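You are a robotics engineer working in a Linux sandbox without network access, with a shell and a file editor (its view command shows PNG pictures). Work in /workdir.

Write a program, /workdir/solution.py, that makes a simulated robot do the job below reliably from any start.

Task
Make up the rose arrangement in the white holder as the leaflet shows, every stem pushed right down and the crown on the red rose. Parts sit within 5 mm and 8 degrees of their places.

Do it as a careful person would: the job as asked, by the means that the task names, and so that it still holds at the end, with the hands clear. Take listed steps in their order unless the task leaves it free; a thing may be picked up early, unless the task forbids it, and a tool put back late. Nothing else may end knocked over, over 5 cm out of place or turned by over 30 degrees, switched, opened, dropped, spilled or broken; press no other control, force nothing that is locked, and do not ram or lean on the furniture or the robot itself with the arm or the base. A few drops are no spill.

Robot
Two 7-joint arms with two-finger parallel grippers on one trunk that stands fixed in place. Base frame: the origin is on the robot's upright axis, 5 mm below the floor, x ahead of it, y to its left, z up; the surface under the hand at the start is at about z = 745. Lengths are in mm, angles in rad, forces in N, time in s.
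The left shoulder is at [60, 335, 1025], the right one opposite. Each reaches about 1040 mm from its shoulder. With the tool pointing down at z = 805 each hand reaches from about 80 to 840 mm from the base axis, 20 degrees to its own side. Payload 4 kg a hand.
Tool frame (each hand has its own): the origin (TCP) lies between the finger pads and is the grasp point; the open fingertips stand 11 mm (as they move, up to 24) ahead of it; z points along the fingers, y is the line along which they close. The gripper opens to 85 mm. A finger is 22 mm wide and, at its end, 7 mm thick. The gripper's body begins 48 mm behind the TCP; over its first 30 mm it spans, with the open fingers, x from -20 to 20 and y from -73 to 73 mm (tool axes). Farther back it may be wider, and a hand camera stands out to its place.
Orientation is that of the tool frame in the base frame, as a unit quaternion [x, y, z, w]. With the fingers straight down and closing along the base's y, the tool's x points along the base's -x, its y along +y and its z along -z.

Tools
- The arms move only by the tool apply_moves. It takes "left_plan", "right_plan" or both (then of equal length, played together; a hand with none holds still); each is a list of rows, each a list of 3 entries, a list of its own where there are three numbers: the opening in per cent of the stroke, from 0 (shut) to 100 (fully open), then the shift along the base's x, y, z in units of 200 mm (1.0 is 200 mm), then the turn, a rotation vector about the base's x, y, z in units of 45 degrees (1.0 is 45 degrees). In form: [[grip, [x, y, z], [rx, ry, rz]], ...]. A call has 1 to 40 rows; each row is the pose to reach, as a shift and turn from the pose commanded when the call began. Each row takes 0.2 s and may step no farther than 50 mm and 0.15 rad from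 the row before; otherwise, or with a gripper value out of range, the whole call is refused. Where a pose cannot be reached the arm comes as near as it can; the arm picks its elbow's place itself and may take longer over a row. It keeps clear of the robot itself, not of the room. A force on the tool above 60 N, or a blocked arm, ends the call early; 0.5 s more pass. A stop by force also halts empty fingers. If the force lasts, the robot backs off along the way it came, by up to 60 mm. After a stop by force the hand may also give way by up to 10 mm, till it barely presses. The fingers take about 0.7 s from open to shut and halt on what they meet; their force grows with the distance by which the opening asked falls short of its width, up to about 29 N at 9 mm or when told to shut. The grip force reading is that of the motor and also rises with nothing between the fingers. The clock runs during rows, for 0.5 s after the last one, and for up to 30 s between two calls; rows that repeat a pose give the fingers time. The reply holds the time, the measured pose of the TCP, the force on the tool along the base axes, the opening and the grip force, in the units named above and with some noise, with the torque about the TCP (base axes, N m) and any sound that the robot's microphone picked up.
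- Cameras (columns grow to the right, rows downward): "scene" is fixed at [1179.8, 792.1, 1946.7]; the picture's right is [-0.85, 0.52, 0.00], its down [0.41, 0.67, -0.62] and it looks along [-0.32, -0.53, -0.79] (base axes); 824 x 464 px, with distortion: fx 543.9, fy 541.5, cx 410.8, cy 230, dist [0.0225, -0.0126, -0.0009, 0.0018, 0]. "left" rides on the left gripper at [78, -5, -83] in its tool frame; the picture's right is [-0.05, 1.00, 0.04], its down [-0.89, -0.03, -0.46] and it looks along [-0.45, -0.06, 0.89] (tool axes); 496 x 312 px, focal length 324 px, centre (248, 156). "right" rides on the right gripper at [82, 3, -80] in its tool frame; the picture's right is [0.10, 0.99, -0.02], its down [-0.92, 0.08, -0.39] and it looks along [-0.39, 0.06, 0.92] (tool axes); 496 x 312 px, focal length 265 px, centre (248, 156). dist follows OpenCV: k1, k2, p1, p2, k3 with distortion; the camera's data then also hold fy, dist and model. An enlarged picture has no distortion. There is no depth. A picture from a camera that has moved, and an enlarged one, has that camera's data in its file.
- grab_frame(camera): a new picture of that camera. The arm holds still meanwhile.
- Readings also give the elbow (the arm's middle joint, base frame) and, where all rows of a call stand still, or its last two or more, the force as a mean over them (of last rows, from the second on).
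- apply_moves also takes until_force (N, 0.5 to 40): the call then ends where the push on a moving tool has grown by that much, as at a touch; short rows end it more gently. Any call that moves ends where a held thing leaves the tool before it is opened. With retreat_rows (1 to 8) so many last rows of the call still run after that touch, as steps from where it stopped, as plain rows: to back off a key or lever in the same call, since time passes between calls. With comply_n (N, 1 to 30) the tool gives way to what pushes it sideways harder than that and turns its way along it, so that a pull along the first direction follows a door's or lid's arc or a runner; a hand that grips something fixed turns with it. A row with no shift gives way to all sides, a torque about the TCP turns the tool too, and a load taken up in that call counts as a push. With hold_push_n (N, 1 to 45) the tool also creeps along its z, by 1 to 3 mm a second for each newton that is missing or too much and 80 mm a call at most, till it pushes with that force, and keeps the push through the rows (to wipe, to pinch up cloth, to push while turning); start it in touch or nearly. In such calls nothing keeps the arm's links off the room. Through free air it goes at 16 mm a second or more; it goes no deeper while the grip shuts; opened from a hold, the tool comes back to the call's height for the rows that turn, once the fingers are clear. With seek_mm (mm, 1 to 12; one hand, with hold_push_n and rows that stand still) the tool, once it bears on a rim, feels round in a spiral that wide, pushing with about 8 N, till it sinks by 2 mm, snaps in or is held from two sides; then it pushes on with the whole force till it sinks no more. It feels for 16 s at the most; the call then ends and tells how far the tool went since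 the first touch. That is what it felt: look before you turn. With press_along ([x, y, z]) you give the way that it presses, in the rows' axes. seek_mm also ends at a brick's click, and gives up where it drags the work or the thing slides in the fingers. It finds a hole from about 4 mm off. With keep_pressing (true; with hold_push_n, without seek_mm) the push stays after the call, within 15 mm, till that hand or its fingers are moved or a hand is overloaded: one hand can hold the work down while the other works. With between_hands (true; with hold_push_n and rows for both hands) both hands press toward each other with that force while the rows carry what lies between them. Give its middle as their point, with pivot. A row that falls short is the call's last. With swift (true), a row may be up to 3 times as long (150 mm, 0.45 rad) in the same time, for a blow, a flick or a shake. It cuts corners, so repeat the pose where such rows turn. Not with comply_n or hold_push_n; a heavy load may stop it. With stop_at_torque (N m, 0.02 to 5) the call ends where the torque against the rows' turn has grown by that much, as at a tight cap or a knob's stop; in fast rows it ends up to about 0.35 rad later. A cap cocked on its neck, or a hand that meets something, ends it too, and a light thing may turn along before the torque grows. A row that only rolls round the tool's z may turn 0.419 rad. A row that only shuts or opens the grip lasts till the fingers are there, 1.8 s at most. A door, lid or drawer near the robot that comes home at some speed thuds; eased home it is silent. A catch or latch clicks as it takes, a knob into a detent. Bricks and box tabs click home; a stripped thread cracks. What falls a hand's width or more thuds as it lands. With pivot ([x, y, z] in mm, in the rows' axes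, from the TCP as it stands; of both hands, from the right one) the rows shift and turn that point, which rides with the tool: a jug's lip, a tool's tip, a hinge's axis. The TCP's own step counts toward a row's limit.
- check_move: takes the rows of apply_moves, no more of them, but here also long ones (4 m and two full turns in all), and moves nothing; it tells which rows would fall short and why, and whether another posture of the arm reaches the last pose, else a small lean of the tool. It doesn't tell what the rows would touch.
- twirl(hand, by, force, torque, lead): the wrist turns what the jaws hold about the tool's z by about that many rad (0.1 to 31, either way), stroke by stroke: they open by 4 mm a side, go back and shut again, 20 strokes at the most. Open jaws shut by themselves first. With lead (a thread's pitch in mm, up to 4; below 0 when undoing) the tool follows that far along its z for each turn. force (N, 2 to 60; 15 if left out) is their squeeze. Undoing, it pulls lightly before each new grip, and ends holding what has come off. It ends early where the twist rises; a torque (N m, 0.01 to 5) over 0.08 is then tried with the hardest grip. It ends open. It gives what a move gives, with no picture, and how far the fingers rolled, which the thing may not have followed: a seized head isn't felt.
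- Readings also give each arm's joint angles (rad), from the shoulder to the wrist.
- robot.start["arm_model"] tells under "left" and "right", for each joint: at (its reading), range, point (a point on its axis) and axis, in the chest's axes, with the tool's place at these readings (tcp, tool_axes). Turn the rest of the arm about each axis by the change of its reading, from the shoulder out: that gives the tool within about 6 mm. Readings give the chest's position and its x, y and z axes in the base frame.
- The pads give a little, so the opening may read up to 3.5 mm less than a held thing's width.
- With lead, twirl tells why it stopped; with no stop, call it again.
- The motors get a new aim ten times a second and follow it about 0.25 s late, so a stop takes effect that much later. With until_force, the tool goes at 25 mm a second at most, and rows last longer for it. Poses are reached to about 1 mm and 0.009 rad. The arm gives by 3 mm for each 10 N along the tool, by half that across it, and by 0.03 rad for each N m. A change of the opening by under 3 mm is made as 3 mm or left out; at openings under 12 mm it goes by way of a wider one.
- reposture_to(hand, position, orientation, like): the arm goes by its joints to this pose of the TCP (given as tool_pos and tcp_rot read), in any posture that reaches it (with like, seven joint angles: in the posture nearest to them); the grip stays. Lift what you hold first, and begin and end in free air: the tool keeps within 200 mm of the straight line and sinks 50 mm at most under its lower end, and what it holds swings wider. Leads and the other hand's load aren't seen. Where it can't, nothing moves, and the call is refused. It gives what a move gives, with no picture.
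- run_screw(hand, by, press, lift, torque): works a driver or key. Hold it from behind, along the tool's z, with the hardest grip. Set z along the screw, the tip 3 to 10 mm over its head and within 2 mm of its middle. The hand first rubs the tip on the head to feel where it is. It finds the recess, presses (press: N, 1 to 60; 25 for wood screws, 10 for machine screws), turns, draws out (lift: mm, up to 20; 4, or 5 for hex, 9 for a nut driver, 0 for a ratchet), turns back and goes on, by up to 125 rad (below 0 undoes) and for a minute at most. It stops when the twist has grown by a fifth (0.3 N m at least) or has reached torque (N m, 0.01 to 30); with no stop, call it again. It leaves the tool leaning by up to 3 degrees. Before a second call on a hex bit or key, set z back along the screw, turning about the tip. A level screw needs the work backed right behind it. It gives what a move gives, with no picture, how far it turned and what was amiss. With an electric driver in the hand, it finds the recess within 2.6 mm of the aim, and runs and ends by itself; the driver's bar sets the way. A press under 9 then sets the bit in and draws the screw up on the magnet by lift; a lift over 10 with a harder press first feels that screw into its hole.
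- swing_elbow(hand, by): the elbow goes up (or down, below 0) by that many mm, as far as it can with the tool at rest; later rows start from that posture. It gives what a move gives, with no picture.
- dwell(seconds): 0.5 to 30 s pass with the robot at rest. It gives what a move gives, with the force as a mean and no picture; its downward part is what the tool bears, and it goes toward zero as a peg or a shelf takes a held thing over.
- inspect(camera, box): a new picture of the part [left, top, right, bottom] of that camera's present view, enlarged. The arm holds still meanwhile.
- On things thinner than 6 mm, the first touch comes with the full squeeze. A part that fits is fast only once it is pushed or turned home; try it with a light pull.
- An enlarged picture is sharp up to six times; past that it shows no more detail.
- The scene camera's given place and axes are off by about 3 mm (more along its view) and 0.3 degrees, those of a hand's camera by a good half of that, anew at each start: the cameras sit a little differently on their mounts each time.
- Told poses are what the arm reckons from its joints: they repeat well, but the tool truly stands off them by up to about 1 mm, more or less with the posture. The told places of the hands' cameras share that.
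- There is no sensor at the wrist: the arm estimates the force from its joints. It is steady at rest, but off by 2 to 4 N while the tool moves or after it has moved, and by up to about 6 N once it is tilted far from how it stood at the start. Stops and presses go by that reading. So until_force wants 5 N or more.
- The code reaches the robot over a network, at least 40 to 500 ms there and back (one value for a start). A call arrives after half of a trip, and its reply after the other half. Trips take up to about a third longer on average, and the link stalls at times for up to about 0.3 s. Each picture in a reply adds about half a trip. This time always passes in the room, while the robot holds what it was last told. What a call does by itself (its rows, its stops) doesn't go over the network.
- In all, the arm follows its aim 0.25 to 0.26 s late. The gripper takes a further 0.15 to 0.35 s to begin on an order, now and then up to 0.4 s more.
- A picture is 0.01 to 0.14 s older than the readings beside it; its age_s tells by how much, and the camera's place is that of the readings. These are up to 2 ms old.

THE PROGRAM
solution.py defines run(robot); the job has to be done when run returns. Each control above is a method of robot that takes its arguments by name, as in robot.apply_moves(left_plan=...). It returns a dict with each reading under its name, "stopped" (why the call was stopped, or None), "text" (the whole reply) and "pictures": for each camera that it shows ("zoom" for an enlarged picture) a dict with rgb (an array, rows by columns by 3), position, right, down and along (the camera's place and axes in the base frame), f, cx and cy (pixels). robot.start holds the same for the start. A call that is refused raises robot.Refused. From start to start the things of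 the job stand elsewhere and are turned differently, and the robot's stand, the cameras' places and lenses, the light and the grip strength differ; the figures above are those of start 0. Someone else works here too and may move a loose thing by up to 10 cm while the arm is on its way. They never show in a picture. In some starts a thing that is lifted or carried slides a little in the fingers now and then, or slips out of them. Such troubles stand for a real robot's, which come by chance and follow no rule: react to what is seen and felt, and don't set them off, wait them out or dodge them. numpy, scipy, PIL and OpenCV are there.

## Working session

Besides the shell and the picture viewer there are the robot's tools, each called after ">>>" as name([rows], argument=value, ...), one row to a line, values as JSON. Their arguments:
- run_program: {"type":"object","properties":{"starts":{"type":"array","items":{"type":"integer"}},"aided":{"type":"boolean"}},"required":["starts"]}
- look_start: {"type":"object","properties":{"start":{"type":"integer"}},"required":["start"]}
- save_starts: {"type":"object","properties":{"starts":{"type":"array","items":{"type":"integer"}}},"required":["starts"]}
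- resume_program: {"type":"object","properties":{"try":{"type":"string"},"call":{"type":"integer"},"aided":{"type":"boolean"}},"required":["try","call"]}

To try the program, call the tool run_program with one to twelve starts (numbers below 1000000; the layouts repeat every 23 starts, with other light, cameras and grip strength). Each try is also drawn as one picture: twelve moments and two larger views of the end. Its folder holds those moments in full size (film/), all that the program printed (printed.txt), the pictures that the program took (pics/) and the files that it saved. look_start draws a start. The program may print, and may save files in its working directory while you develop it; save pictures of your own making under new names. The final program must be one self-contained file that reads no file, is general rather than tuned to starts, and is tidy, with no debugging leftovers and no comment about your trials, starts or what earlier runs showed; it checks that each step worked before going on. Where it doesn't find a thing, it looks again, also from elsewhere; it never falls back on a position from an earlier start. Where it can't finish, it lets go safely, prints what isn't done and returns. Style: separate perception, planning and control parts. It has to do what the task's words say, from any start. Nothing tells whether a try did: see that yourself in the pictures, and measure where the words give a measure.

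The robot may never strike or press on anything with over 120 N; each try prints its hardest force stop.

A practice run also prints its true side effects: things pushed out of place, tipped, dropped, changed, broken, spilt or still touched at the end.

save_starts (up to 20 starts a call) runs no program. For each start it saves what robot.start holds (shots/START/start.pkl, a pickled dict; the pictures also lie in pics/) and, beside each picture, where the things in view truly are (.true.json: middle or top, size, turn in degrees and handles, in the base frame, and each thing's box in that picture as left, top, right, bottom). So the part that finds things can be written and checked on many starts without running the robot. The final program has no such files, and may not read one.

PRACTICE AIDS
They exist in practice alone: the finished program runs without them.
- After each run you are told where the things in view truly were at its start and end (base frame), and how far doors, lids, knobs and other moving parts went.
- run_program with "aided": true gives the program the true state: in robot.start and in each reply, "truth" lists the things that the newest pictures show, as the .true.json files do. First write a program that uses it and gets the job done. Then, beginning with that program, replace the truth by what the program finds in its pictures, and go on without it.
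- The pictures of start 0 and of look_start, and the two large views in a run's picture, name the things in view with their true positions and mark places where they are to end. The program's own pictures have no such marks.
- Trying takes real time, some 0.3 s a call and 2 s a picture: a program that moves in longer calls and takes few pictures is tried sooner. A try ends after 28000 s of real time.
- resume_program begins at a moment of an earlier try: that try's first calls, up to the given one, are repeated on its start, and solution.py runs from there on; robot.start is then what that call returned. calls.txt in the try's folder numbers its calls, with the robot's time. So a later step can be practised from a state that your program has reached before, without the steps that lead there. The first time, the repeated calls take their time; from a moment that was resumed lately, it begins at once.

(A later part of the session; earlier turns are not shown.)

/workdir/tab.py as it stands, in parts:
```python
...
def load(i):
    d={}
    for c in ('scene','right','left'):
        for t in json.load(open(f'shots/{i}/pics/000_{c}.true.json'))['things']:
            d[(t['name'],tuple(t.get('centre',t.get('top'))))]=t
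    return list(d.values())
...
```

View /workdir/start0/pics/000_scene.png

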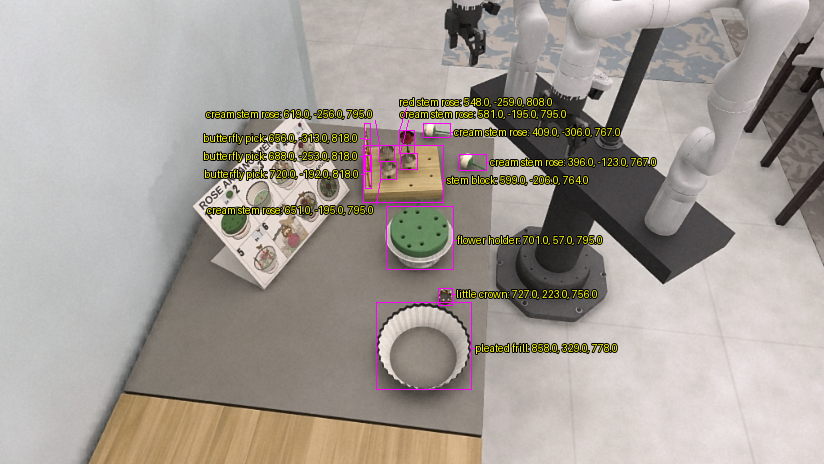

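```bash
cd /workdir && cat exp/base2.py exp/e3.py exp/e4.py; cat sv.py mont.py pics.sh tab.py; ls runs; head -c 1500 runs/011_start0/calls.txt
```

```text
import time
def az(d): return heading(np.radians(d))
def show(r,*names,zmin=0):
    for t in r.get('truth',[]):
        if any(n in t['name'] for n in names) and t['centre'][2]>zmin and 'leaflet' not in t['name']: print('   T',t['name'],t['centre'],'yaw',t['yaw'],'tilt',t['tilt'],t['foot_top_z'])
class X:
    def __init__(s,robot):
        s.r=robot; rd=dict(robot.start); s.a={h:Arm(robot,h,rd) for h in HANDS}; s.m={}
        for h,p in robot.start['pictures'].items():
            c=Pose(p['position'],np.column_stack([p['right'],p['down'],p['along']])); s.m[h]=(s.a[h].pose.inverse()@c if h in HANDS else c,p)
    def zoom(s,h,P,rad):
        c,p=s.m[h]
        if h in HANDS: c=s.a[h].pose@c
        q=c.local(np.asarray(P,float)); u=p['cx']+p['f']*q[0]/q[2]; v=p['cy']+p['f']*q[1]/q[2]; r=p['f']*rad/q[2]; H,W=p['rgb'].shape[:2]
        return s.r.inspect(camera=h,box=[int(x) for x in (max(0,u-r),max(0,v-r),min(W,u+r),min(H,v+r))])
    def best(s,h,poses):
        c=[s.a[h].kinematics.postures(p)[1].min() for p in poses]; return poses[int(np.argmin(c))]
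    def go(s,h,pose):
        t=time.time(); s.a[h].travel(pose,s.a['left' if h=='right' else 'right'].solids(),930); print('travel',h,pose.p.round(),(s.a[h].pose.p-pose.p).round(1),s.a[h].joints,'%.1fs'%(time.time()-t))
    def line(s,h,pose,step=20,**kw):
        st=s.a[h].line(pose,step,**kw); print('line',h,pose.p.round(),(s.a[h].pose.p-pose.p).round(1),s.a[h].force,s.a[h].width,st,s.a[h].readings.pop('sound',''))
    def jaw(s,h,w):
        st=s.a[h].grip(w); print('jaw',w,s.a[h].width,s.a[h].readings[h+'_grip_force'],s.a[h].force,st)
    def look(s,h,eye,target):
        m=s.m[h][0].inverse(); base=axes_from(target-eye)
        s.go(h,s.best(h,[Pose(eye,base@turn([0,0,a]))@m for a in np.arange(12)*np.pi/6]))
def run(robot):
    x=X(robot); L,Rr='left','right'
    T=robot.start['truth']; g=lambda n:[t for t in T if n in t['name']]
    ho=g('holder')[0]; s=ho['size'][0]/180; z0=ho['foot_top_z'][0]; H=np.array([*ho['centre'][:2],z0+99.4*s]); U=UP
    fr=g('frill')[0]; F=np.array([*fr['centre'][:2],z0])
    x.go(Rr,Pose([250,-100,1150],axes_from(-U,az(140))))
    o=az(130); w=np.radians(21)
    zt=-np.cos(w)*U-np.sin(w)*o; G=o*(105*s)+66*s*U+4*zt
    P=x.best(L,[Pose(F+G,axes_from(zt,az(130+a))) for a in(90,-90)]); R=P.r
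    x.jaw(L,30); x.go(L,P.shifted(150*U)); x.line(L,P.shifted(-50*zt)); x.line(L,P); x.jaw(L,0)
    show(robot.grab_frame(camera=L),'frill')
    x.line(L,P.shifted(125*U)); show(x.zoom('scene',F+160*U,130),'frill')
    x.go(L,Pose(H+G+25*U,R)); show(robot.grab_frame(camera=L),'frill')
    x.line(L,Pose(H+G-45*U,R),4,until_force=6); show(x.zoom('scene',H,130),'frill','holder')
    x.jaw(L,25); x.line(L,x.a[L].pose.shifted(-60*zt)); x.line(L,x.a[L].pose.shifted(80*U)); show(x.zoom('scene',H,130),'frill','holder')
    S=np.array([480,-70,1000.])
    x.look(L,S+[50,400,30],S)
    def carry(t,hole,Ln,grip,a1,a2,w,shut,pics):
        c=np.array(t['centre']); top=t['foot_top_z'][1]-1
        P=x.best(Rr,[Pose([c[0],c[1],top-grip],axes_from(-U,az(a1+a))) for a in (0,180)])
        Q=x.best(Rr,[Pose(hole+(Ln-grip)*U,axes_from(-U,az(a2+a))) for a in (0,180)])
        x.jaw(Rr,w); x.go(Rr,P.shifted(100*U)); x.line(Rr,P); x.jaw(Rr,shut)
        x.line(Rr,P.shifted(160*U)); r=robot.grab_frame(camera='right')
        if pics:
            for a in (90,180):
                x.go(Rr,Pose(S+[0,0,Ln/2-grip],axes_from(-U,az(a)))); r=x.zoom(L,S,Ln*.6); show(r,'',zmin=900)
        x.go(Rr,Q.shifted(95*U))
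        x.line(Rr,Q.shifted(10*U)); r=robot.grab_frame(camera='right'); show(r,'',zmin=880); print('hole',hole)
        x.line(Rr,Q.shifted(-45*U),3,until_force=6); print('depth',Q.p[2]-x.a[Rr].pose.p[2])
        x.line(Rr,Q.shifted(-45*U),1,until_force=8); print('depth',Q.p[2]-x.a[Rr].pose.p[2])
        x.jaw(Rr,w); x.line(Rr,Q.shifted(60*U)); r=robot.grab_frame(camera='right'); show(r,'',zmin=830)
    y=ho['yaw']
    ro=[t for t in g('cream') if t['tilt']<10]
    carry(ro[0],H+52.2*s*az(y),89*s,16,180,y+90,58,0,True)
    carry(g('red')[0],H,113.7*s,16,180,y,58,0,False)
    bu=g('butt')
    carry(bu[0],H+64.3*s*az(y+330),134.5*s,0,bu[0]['yaw']+90,y+330,62,44,True)
    carry(bu[1],H+64.3*s*az(y+210),134.5*s,0,bu[0]['yaw'],y+210+90,25,0,False)
    x.go(Rr,Pose([250,-100,1150],axes_from(-U,az(140))))
    c=np.array(g('crown')[0]['centre']); P=x.best(L,[Pose([c[0],c[1],z0+26],axes_from(-U,az(y+30+a))) for a in (90,270)]); R=P.r
    x.go(L,P.shifted(250*U)); x.jaw(L,55); x.line(L,P); x.jaw(L,0); show(robot.grab_frame(camera='left'),'crown')
    x.line(L,P.shifted(250*U)); x.go(L,Pose([H[0],H[1],1020],R)); r=robot.grab_frame(camera='left'); show(r,'crown','red')
    x.line(L,Pose([H[0],H[1],960],R))
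    x.line(L,Pose([H[0],H[1],910],R),2,until_force=5); show(x.zoom('scene',H+80*U,50),'crown','red')
    x.jaw(L,50); x.line(L,Pose([H[0],H[1],1020],R)); x.go(L,Pose([400,400,1100],R));  show(x.zoom('scene',H+80*U,50),'crown','red'); x.zoom('scene',H,130)
def run(robot):
    x=X(robot); L,Rr='left','right'
    T=robot.start['truth']; g=lambda n:[t for t in T if n in t['name']]
    ho=g('holder')[0]; s=ho['size'][0]/180; z0=ho['foot_top_z'][0]; U=UP
    x.go(L,Pose([350,550,1150],axes_from(-U,az(140))))
    c=np.array(g('crown')[0]['centre']); R=axes_from(-U,az(90)); P=Pose([c[0],c[1],z0+26],R)
    x.go(Rr,P.shifted(250*U)); x.jaw(Rr,55); x.line(Rr,P.shifted(60*U)); x.zoom(Rr,c,35); x.line(Rr,P); x.jaw(Rr,0); show(x.zoom(Rr,c,35),'crown')
    x.line(Rr,P.shifted(250*U))
    Rd=np.array([540.,-210,863])
    x.go(Rr,Pose(Rd+130*U,R))
    x.look(L,Rd+[-130,330,160],Rd)
    show(x.zoom(L,Rd+115*U,30),'crown')
    for off in ([0,0,0],[3,0,0],[0,5,0]):
        x.line(Rr,Pose(Rd+off+40*U,R)); x.zoom(Rr,Rd+10*U,45)
        x.line(Rr,Pose(Rd+off+0*U,R),2,until_force=5); show(x.zoom(L,Rd-5*U,40),'crown','red')
        x.jaw(Rr,50); x.line(Rr,Pose(Rd+60*U,R)); r=x.zoom(L,Rd-5*U,40); show(r,'crown','red')
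        robot.dwell(seconds=3); r=x.zoom(Rr,Rd,45); show(r,'crown','red')
        c=np.array([t for t in r['truth'] if 'crown' in t['name']][0]['centre'])
        x.line(Rr,Pose(c+17*U,R)); x.jaw(Rr,0); x.line(Rr,Pose(c+60*U,R))
        Rd[:2]=c[:2]
    x.line(Rr,Pose(c+130*U,R)); x.go(L,Pose([350,550,1150],axes_from(-U,az(140))))
    x.go(Rr,P.shifted(250*U)); x.line(Rr,P); x.jaw(Rr,60); x.line(Rr,P.shifted(250*U))
    for t in g('cream'):
        if t['tilt']>80:
            c=np.array(t['centre']); x.look(Rr,c+[0,0,330],c); show(x.zoom(Rr,c,52),'cream')
    Lf=np.array([836.,173,869]); n=az(-74-90)
    for d in (-25,25):
        x.look(Rr,Lf+450*az(-74-90+d)+300*U,Lf); r=robot.grab_frame(camera=Rr); print([t for t in r['truth'] if 'leaflet' in t['name']])
    x.zoom(Rr,Lf+150*az(-74)+40*n-70*U,70)
import pickle,cv2,numpy as np,glob,sys
np.set_printoptions(precision=2,suppress=True,linewidth=170)
def load(d):
    L=pickle.load(open(d+'/log.pkl','rb'))
    for e in L['log']: e['pic']['rgb']=cv2.imdecode(e['png'],1)
    return L
DIRS=sorted(glob.glob('runs/011_start*'),key=lambda s:int(s.split('start')[1]))+['runs/010_start17']
if __name__=='__main__':
    from mont import mont
    L=load(sys.argv[1])
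    for i,e in enumerate(L['log']): print(i,e['camera'],e['tag'],e['pic']['rgb'].shape,round(e['pic']['f']))
    mont([e['pic']['rgb'][:,:,::-1].copy() for e in L['log'] if e['camera']!='scene'],'viz/a.png',4,1)
    mont([e['pic']['rgb'][:,:,::-1].copy() for e in L['log'] if e['camera']=='scene'],'viz/b.png',2,1)
    for t in L['start']['truth']: print(t)
import sys,cv2,numpy as np
def mont(files,out,cols=2,scale=1.0,label=True):
    ims=[cv2.imread(f) if isinstance(f,str) else f for f in files]
    ims=[cv2.resize(i,None,fx=scale,fy=scale,interpolation=cv2.INTER_AREA if scale<1 else cv2.INTER_CUBIC) for i in ims]
    h=max(i.shape[0] for i in ims); w=max(i.shape[1] for i in ims)
    rows=(len(ims)+cols-1)//cols
    M=np.zeros((rows*h,cols*w,3),np.uint8)
    for k,i in enumerate(ims):
        if label and isinstance(files[k],str): cv2.putText(i,files[k].split('/')[-1][:-4],(4,14),0,0.45,(0,0,255),1)
        M[k//cols*h:k//cols*h+i.shape[0],k%cols*w:k%cols*w+i.shape[1]]=i
    cv2.imwrite(out,M)
if __name__=='__main__':
    mont(sys.argv[4:],sys.argv[1],int(sys.argv[2]),float(sys.argv[3]))
#!/bin/bash
# montage of last run's pictures: a = hand cameras, b = scene
D=${1:-$(ls -d runs/*|tail -1)}
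python3 - <<P
import glob,cv2
from mont import mont
F=[f for f in sorted(glob.glob('$D/pics/*.png')) if '/000_' not in f]
a=[f for f in F if cv2.imread(f).shape[1]==496]; b=[f for f in F if f not in a]
if a: mont(a[:24],'viz/a.png',4,1)
if b: mont(b[:9],'viz/b.png',3,.75)
P
import json,sys
def load(i):
    d={}
    for c in ('scene','right','left'):
        for t in json.load(open(f'shots/{i}/pics/000_{c}.true.json'))['things']:
            d[(t['name'],tuple(t.get('centre',t.get('top'))))]=t
    return list(d.values())
if __name__=='__main__':
  for i in range(16,26):
    T=load(i)
    def f(t): return '(%d,%d,%d y%d t%d)'%(*t['centre'],t['yaw'],t['tilt'])
    g=lambda n:[t for t in T if t['name']==n]
    print(i,'H',f(g('flower holder')[0]),'F',[f(t) for t in g('pleated frill')],'C',[f(t) for t in g('little crown')],'B',[f(t) for t in g('stem block')], 'n',len(g('cream stem rose')),len(g('red stem rose')),len(g('butterfly pick')))
    print('    ',' '.join(t['name'][0]+f(t) for t in T if 'rose' in t['name'] and t['tilt']>20))
    print('    ',{t['name'][:7]:[int(x) for x in t['size']] for t in T}.values())
003_start4
004_start4
005_start0
006_start1
007_start5
008_start5
009_start5
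010_start17
011_start0
011_start1
011_start10
011_start12
011_start14
011_start16
011_start18
011_start21
011_start3
011_start7
011_start8
011_start9
1 2.2 s apply_moves
2 4.2 s apply_moves
3 4.3 s check_move
4 12.1 s apply_moves
5 12.2 s check_move
6 14.0 s apply_moves
7 14.2 s check_move
8 20.8 s apply_moves
9 20.9 s grab_frame
10 21.0 s inspect
11 21.2 s check_move
12 25.0 s apply_moves
13 25.1 s grab_frame
14 25.3 s inspect
15 25.5 s check_move
16 28.9 s apply_moves
17 29.0 s inspect
18 29.2 s check_move
19 33.6 s apply_moves
20 33.7 s inspect
21 33.8 s check_move
22 41.0 s apply_moves
23 41.2 s check_move
24 49.0 s apply_moves
25 49.1 s grab_frame
26 49.2 s inspect
27 49.4 s check_move
28 53.6 s apply_moves
29 57.5 s reposture_to
30 57.5 s grab_frame
31 57.7 s inspect
32 57.9 s check_move
33 61.3 s apply_moves
34 61.4 s inspect
35 61.6 s check_move
36 66.2 s apply_moves
37 69.0 s reposture_to
38 69.1 s inspect
39 70.5 s apply_moves
40 70.7 s check_move
41 75.1 s apply_moves
42 75.2 s grab_frame
43 75.4 s check_move
44 78.9 s apply_moves
45 79.0 s grab_frame
46 79.2 s check_move
47 82.5 s apply_moves
48 82.7 s grab_frame
49 82.8 s check_move
50 88.8 s apply_moves
51 88.9 s grab_frame
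52 89.1 s inspect
53 89.2 s inspect
54 89.4 s inspect
```

```bash
cd /workdir && python3 - <<'E'
import tab,numpy as np
for i in range(23):
    T=tab.load(i); g=lambda n:[t for t in T if n in t['name']]
    f=lambda t:'(%d,%d)'%tuple(t['centre'][:2])
    print(i,'H',*map(f,g('holder')),'F',*map(f,g('frill')),'B',*map(f,g('block')),'C',*map(f,g('crown')),'lying',*[f(t)+('R' if 'red' in t['name'] else '')+str(int(t['tilt'])) for t in g('stem rose') if t['tilt']>20], 'other',[t['name'] for t in T if not any(w in t['name'] for w in ('holder','frill','block','crown','rose','butterfly'))])
E
```

```text
0 H (701,57) F (858,329) B (599,-206) C (727,223) lying (396,-123)90 (409,-306)90 (658,-44)137 other []
1 H (530,117) F (460,409) B (494,-99) C (343,134) lying (384,-165)41 (588,-248)90 (458,-272)R90 other []
2 H (653,287) F (812,531) B (556,-69) C (514,356) lying (464,158)90 (329,38)90 other []
3 H (553,387) F (611,650) B (478,142) C (374,365) lying (761,135)90 (474,-10)R90 other []
4 H (418,486) F (466,734) B (406,153) C (274,645) lying (250,394)90 (238,137)90 (396,295)90 other []
5 H (526,107) F (446,352) B (573,-147) C (364,193) lying (343,54)90 (423,-167)90 other []
6 H (688,222) F (818,505) B (552,29) C (536,316) lying (369,100)90 (319,-18)90 (477,-115)R90 other []
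7 H (684,145) F (862,364) B (548,-109) C (577,300) lying (701,10)72 (348,-49)90 (798,-24)90 (456,-161)R54 other []
8 H (558,434) F (650,689) B (516,124) C (340,552) lying (327,267)90 (290,137)90 (540,339)138 other []
9 H (712,61) F (906,256) B (502,-214) C (727,292) lying (530,44)72 (588,-97)79 (654,-125)72 other []
10 H (548,424) F (653,684) B (464,160) C (349,397) lying (324,29)90 (519,-6)90 (460,55)R90 other []
11 H (676,-108) F (903,125) B (530,-277) C (726,159) lying (400,-132)90 (296,-232)90 (383,-363)90 other []
12 H (552,478) F (652,712) B (510,197) C (435,631) lying (384,388)72 (315,190)90 (502,361)90 (570,96)41 (385,69)R90 other []
13 H (456,513) F (384,818) B (467,237) C (308,445) lying (259,137)90 (382,81)R90 other []
14 H (455,521) F (433,817) B (478,257) C (285,572) lying (274,208)90 (569,404)136 (670,356)102 other []
15 H (693,-167) F (911,117) B (479,-278) C (549,5) lying (352,-175)90 (400,-413)R90 other []
16 H (585,476) F (564,765) B C (394,498) lying (330,291)90 (329,99)90 (456,343)90 other []
17 H (724,221) F (862,460) B (601,-74) C (580,244) lying (536,36)41 (491,-15)41 (619,108)90 (852,55)72 (491,-196)R90 other []
18 H (675,-97) F (877,139) B (485,-259) C (578,48) lying (408,-107)90 (325,-181)90 (403,-384)90 (305,-289)R90 other []
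19 H (656,94) F (647,434) B (596,-141) C (508,149) lying (432,90)90 (474,-121)41 other []
20 H (650,92) F (833,394) B (544,-106) C (756,264) lying (481,102)90 (365,-55)90 (418,-204)R90 other []
21 H (740,-82) F (935,134) B (537,-237) C (581,83) lying (615,-78)90 (387,-80)90 (635,-162)90 other []
22 H (553,169) F (590,455) B (642,-49) C (394,182) lying (416,99)90 (430,-157)90 (649,-229)R90 other []
```

```bash
cd /workdir && cat t_find.py mkscenes.py && cat runs/005_start0/printed.txt | head -70 && python3 - <<'E'
import pickle
s=pickle.load(open('shots/0/start.pkl','rb'))
print([k for k in s]); print(s['text'][:1500]); print({k:v for k,v in s['pictures']['left'].items() if k!='rgb'})
E
cat shots/0/pics/000_scene.true.json | head -c 1200
```

```text
from lib import *
ims=[]
for d in DIRS:
    if len(sys.argv)>1 and d.split('start')[1] not in sys.argv[1:]: continue
    L,V,H=survey(d); S=Scene(H); t0=time.time()
    W=[v for v in V if v.camera!='scene' and abs(v.f-L['start']['pictures'][v.camera]['f'])<1]+V[-1:]
    ok=S.take_stock(W); th=S.fixtures+S.loose; print(d,bool(ok),round(time.time()-t0),compare(L,th),'\n     ',' '.join('%s%d/%d'%(t.kind.name[:3],t.best*100,t.second*100) for t in th),flush=True); ims.append(draw(V[-1],th))
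mont(ims[:12],'viz/a.png',3,.8)
from lib import *
import lib
for d in DIRS:
    if d.split('start')[1] not in sys.argv[1:]: continue
    L,V,H=survey(d); S=Scene(H)
    W=[v for v in V if v.camera!='scene' and abs(v.f-L['start']['pictures'][v.camera]['f'])<1]+V[-1:]
    S.take_stock(W); c=compare(L,S.loose+[S.block]); print(d,c[c.find('EXTRA'):] if 'EXTRA' in c else '',c[c.find('MISS'):] if 'MISS' in c else '')
    for t in S.loose+S.fixtures: t.views=[]
    pickle.dump((S,{k:v for k,v in L['start'].items() if k!='pictures'}),open('scenes/%s.pkl'%d.split('start')[1],'wb'))
go right [ 450 -150 1100] err [-0.1  0.6 -0.6] None q [-0.166, 0.417, -0.941, 1.332, 0.333, 1.559, 2.405] el [222.0, -365.1, 1412.2] F [0.2, -0.5, -0.2] w 85.2 None 0.6s
time: 1.1
left_tool_pos: [422.8, 180.5, 1115.0]
left_tcp_rot: [0.0, 1.0, 0.0, 0.0]
left_ft_force: [0.3, -0.4, 0.3]
left_ft_torque: [0.07, 0.01, 0.11]
left_width: 85.2
left_grip_force: 0.0
left_joint angles: [-0.045, 0.23, -0.565, 1.412, 0.122, 1.534, 2.628]
left_elbow: [152.3, 341.1, 1435.1]
right_tool_pos: [449.9, -149.4, 1099.4]
right_tcp_rot: [0.0, 1.0, -0.001, -0.001]
right_ft_force: [0.2, -0.5, -0.2]
right_ft_torque: [0.02, -0.06, -0.04]
right_width: 85.2
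right_grip_force: 0.1
right_joint angles: [-0.166, 0.417, -0.941, 1.332, 0.333, 1.559, 2.405]
right_elbow: [222.0, -365.1, 1412.2]
right joints allow a turn about the tool's z of: [5.76, -1.222]
chest position: [0.0, -0.0, 1024.9]
chest axes: [[1.0, 0.0001, 0.0], [-0.0001, 1.0, 0.0], [0.0, 0.0, 1.0]]
dict_keys(['stopped', 'text', 'time', 'left_tool_pos', 'left_tcp_rot', 'left_ft_force', 'left_ft_torque', 'left_width', 'left_grip_force', 'left_joint angles', 'left_elbow', 'right_tool_pos', 'right_tcp_rot', 'right_ft_force', 'right_ft_torque', 'right_width', 'right_grip_force', 'right_joint angles', 'right_elbow', "right joints allow a turn about the tool's z of", 'chest position', 'chest axes', 'truth', 'pictures']) dict_keys([])
right hand would fall short: row 7, 8, 9, 10, 11, 12 (row 7: joint 4 at its end (1 is at the shoulder); short by 21.0 mm and 0.0 rad; no clear posture reaches the last pose from here)
{'stopped': None, 'right hand would fall short': 'row 7, 8, 9, 10, 11, 12 (row 7: joint 4 at its end (1 is at the shoulder); short by 21.0 mm and 0.0 rad; no clear posture reaches the last pose from here)', 'truth': [{'name': 'flower holder', 'centre': [701.0, 57.0, 795.0], 'size': [180.0, 180.0, 99.0], 'yaw': -56.0, 'tilt': 0, 'foot_top_z': [745.0, 844.0]}, {'name': 'pleated frill', 'centre': [858.0, 329.0, 778.0], 'size': [218.0, 218.0, 66.0], 'yaw': -150.0, 'tilt': 0, 'foot_top_z': [745.0, 811.0]}, {'name': 'cream stem rose', 'centre': [396.0, -123.0, 767.0], 'size': [44.0, 44.0, 89.0], 'yaw': 24.0, 'tilt': 90, 'foot_top_z': [745.0, 790.0]}, {'name': 'cream stem rose', 'centre': [409.0, -306.0, 767.0], 'size': [44.0, 44.0, 89.0], 'yaw': -133.0, 'tilt': 90, 'foot_top_z': [739.0, 794.0]}, {'name': 'cream stem rose', 'centre': [658.0, -44.0, 783.0], 'size': [44.0, 44.0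, 89.0], 'yaw': 163.0, 'tilt': 137, 'foot_top_z': [732.0, 834.0]}, {'name': 'cream stem rose', 'centre': [581.0, -195.0, 795.0], 'size': [44.0, 44.0, 89.0], 'yaw': 162.0, 'tilt': 5, 'foot_top_z': [748.0, 842.0]}, {'name': 'cream stem rose', 'centre': [651.0, -195.0, 795.0], 'size': [44.0, 44.0, 89.0], 'yaw': -63.0, 'tilt': 2, 'foot_top_z': [750.0, 841.0]}, {'name': 'cream stem rose', 'centre': [619.0, -256.0, 795.0], 'size': [44.0, 44.0, 89.0], 'yaw': -6.0, 'tilt': 2, 'foot_top_z': [750.0, 841.0]}, {'name': 'red stem rose', 'centre': [548.0, -259.0, 808.0], 'size': [44.0, 44.0, 114.0], 'yaw': -111.0, 'tilt': 3, 'foot_top_z': [750.0, 865.0]}, {'name': 'butterfly pick', 'centre': [720.0, -192.0, 818.0], 'size': [49.0, 5.0, 134.0], 'yaw': -118.0, 'tilt': 3, 'foot_top_z': [751.0, 885.0]}, {'name': 'butterfly pick', 'centre': [688.0, -253.0, 818.0], 'size': [49.0, 5.0, 134.0], 'yaw': -118.0, 'tilt': 3, 'foot_top_z': [751.0, 885.0]}, {'name': 'butterfly pick', 'centre': [656.0, -313.0, 818.0], 'size': [49.0, 5.0, 134.0], 'yaw': -118.0, 'tilt': 3, 'foot_top_z': [751.0, 885.0]}, {'name': 'little crown', 'centre': [727.0, 223.0, 756.0], 'size': [36.0, 36.0, 21.0], 'yaw': -138.0, 'tilt': 0, 'foot_top_z': [745.0, 766.0]}, {'name': 'stem block', 'centre': [599.0, -206.0, 764.0], 'size': [189.0, 227.0, 38.0], 'yaw': -118.0, 'tilt': 0, 'foot_top_z': [745.0, 783.0]}], 'pictures': {}}
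every row is in reach
{'stopped': None, 'every row is in reach': '', 'truth': [{'name': 'flower holder', 'centre': [701.0, 57.0, 795.0], 'size': [180.0, 180.0, 99.0], 'yaw': -56.0, 'tilt': 0, 'foot_top_z': [745.0, 844.0]}, {'name': 'pleated frill', 'centre': [858.0, 329.0, 778.0], 'size': [218.0, 218.0, 66.0], 'yaw': -150.0, 'tilt': 0, 'foot_top_z': [745.0, 811.0]}, {'name': 'cream stem rose', 'centre': [396.0, -123.0, 767.0], 'size': [44.0, 44.0, 89.0], 'yaw': 24.0, 'tilt': 90, 'foot_top_z': [745.0, 790.0]}, {'name': 'cream stem rose', 'centre': [409.0, -306.0, 767.0], 'size': [44.0, 44.0, 89.0], 'yaw': -133.0, 'tilt': 90, 'foot_top_z': [739.0, 794.0]}, {'name': 'cream stem rose', 'centre': [658.0, -44.0, 783.0], 'size': [44.0, 44.0, 89.0], 'yaw': 163.0, 'tilt': 137, 'foot_top_z': [732.0, 834.0]}, {'name': 'cream stem rose', 'centre': [581.0, -195.0, 795.0], 'size': [44.0, 44.0, 89.0], 'yaw': 162.0, 'tilt': 5, 'foot_top_z': [748.0, 842.0]}, {'name': 'cream stem rose', 'centre': [651.0, -195.0, 795.0], 'size': [44.0, 44.0, 89.0], 'yaw': -63.0, 'tilt': 2, 'foot_top_z': [750.0, 841.0]}, {'name': 'cream stem rose', 'centre': [619.0, -256.0, 795.0], 'size': [44.0, 44.0, 89.0], 'yaw': -6.0, 'tilt': 2, 'foot_top_z': [750.0, 841.0]}, {'name': 'red stem rose', 'centre': [548.0, -259.0, 808.0], 'size': [44.0, 44.0, 114.0], 'yaw': -111.0, 'tilt': 3, 'foot_top_z': [750.0, 865.0]}, {'name': 'butterfly pick', 'centre': [720.0, -192.0, 818.0], 'size': [49.0, 5.0, 134.0], 'yaw': -118.0, 'tilt': 3, 'foot_top_z': [751.0, 885.0]}, {'name': 'butterfly pick', 'centre': [688.0, -253.0, 818.0], 'size': [49.0, 5.0, 134.0], 'yaw': -118.0, 'tilt': 3, 'foot_top_z': [751.0, 885.0]}, {'name': 'butterfly pick', 'centre': [656.0, -313.0, 818.0], 'size': [49.0, 5.0, 134.0], 'yaw': -118.0, 'tilt': 3, 'foot_top_z':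 [751.0, 885.0]}, {'name': 'little crown', 'centre': [727.0, 223.0, 756.0], 'size': [36.0, 36.0, 21.0], 'yaw': -138.0, 'tilt': 0, 'foot_top_z': [745.0, 766.0]}, {'name': 'stem block', 'centre': [599.0, -206.0, 764.0], 'size': [189.0, 227.0, 38.0], 'yaw': -118.0, 'tilt': 0, 'foot_top_z': [745.0, 783.0]}], 'pictures': {}}
rep left [ 450  250 1230] err [-0.1 -0.3 -0.4] q [-0.937, 0.389, -0.703, 1.424, -0.813, 1.709, -1.325] el [147.1, 460.0, 1416.1] None 5.7s
taken 1.177595615386963 dict_keys(['stopped', 'text', 'taken', 'truth', 'pictures'])
go right [ 450 -150 1100] err [-0.4 -0.4  0.1] [ 0.001 -0.003 -0.001] q [-0.068, 0.367, -0.75, 1.333, 0.246, 1.538, 1.702] el [206.2, -347.1, 1418.9] F [-0.4, 1.4, 1.4] w 85.2 None 1.0s
go right [ 450 -150 1100] err [-0.2 -0.2  0.3] [-0.     0.003  0.003] q [0.035, 0.33, -0.576, 1.342, 0.18, 1.52, 0.972] el [193.1, -332.0, 1424.0] F [-1.0, 0.8, 1.1] w 85.2 None 1.0s
go right [ 450 -150 1100] err [0.4 0.  0.1] [-0.001 -0.003 -0.   ] q [0.138, 0.312, -0.419, 1.339, 0.126, 1.518, 0.241] el [186.9, -317.8, 1426.0] F [0.4, 0.8, -0.2] w 85.2 None 1.0s
go right [ 450 -150 1100] err [ 0.4 -0.2  0. ] [0.004 0.002 0.004] q [0.237, 0.295, -0.274, 1.346, 0.082, 1.51, -0.51] el [178.9, -307.0, 1428.1] F [-0.2, 0.4, 0.2] w 85.2 None 1.3s
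jaw right 55 55.2 0.1 [-0.1, 0.4, 0.2] None
jaw right 20 20.4 0.1 [-0.1, 0.3, 0.3] None
jaw right 0 0.0 22.1 [-0.1, 0.3, 0.1] None
['stopped', 'text', 'time', 'left_tool_pos', 'left_tcp_rot', 'left_ft_force', 'left_ft_torque', 'left_width', 'left_grip_force', 'left_joint angles', 'left_elbow', 'right_tool_pos', 'right_tcp_rot', 'right_ft_force', 'right_ft_torque', 'right_width', 'right_grip_force', 'right_joint angles', 'right_elbow', 'chest position', 'chest axes', 'pictures', 'arm_model']
time: 0.0
left_tool_pos: [422.9, 180.4, 1115.0]
left_tcp_rot: [0.0, 1.0, 0.0, 0.0]
left_ft_force: [0.0, 0.0, 0.0]
left_ft_torque: [0.0, 0.0, 0.0]
left_width: 85.2
left_grip_force: 0.1
left_joint angles: [-0.044, 0.23, -0.565, 1.412, 0.122, 1.534, 2.628]
left_elbow: [152.9, 341.0, 1435.2]
right_tool_pos: [416.0, -195.8, 1121.8]
right_tcp_rot: [0.0, 1.0, 0.0, 0.0]
right_ft_force: [0.0, 0.0, 0.0]
right_ft_torque: [0.0, 0.0, 0.0]
right_width: 85.2
right_grip_force: 0.1
right_joint angles: [-0.372, 0.276, -0.981, 1.419, 0.227, 1.567, 2.548]
right_elbow: [159.1, -376.8, 1431.0]
chest position: [0.0, -0.0, 1024.9]
chest axes: [[1.0, 0.0003, 0.0], [-0.0003, 1.0, 0.0], [0.0, 0.0, 1.0]]
{'position': array([ 345.5,  174.3, 1198.3]), 'right': array([ 0.0527,  0.9978, -0.0416]), 'down': array([ 0.8888, -0.0278,  0.4574]), 'along': array([ 0.4552, -0.0611, -0.8883]), 'f': 323.8, 'cx': 248.0, 'cy': 156.0, 'age_s': 0.081}
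{"time_s": 0.0, "things": [{"name": "flower holder", "centre": [701.0, 57.0, 795.0], "size": [180.0, 180.0, 99.0], "yaw": -56.0, "tilt": 0, "foot_top_z": [745.0, 844.0], "box": [386, 206, 453, 269]}, {"name": "pleated frill", "centre": [858.0, 329.0, 778.0], "size": [218.0, 218.0, 66.0], "yaw": -150.0, "tilt": 0, "foot_top_z": [745.0, 811.0], "box": [376, 302, 471, 389]}, {"name": "cream stem rose", "centre": [396.0, -123.0, 767.0], "size": [44.0, 44.0, 89.0], "yaw": 24.0, "tilt": 90, "foot_top_z": [745.0, 790.0], "box": [459, 154, 486, 170]}, {"name": "cream stem rose", "centre": [409.0, -306.0, 767.0], "size": [44.0, 44.0, 89.0], "yaw": -133.0, "tilt": 90, "foot_top_z": [739.0, 794.0], "box": [423, 123, 450, 137]}, {"name": "cream stem rose", "centre": [658.0, -44.0, 783.0], "size": [44.0, 44.0, 89.0], "yaw": 163.0, "tilt": 137, "foot_top_z": [732.0, 834.0]}, {"name": "cream stem rose", "centre": [581.0, -195.0, 795.0], "size": [44.0, 44.0, 89.0], "yaw": 162.0, "tilt": 5, "foot_top_z": [748.0, 842.0], "box": [400, 153, 417, 169]}, {"name": "cream stem rose", "centre": [651.0, -195.0, 795.0], "size": [44.0, 44.0, 89.0], "yaw": -63.0, "tilt": 2, "foot_top_z": [750.0, 841.0], "box":
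```

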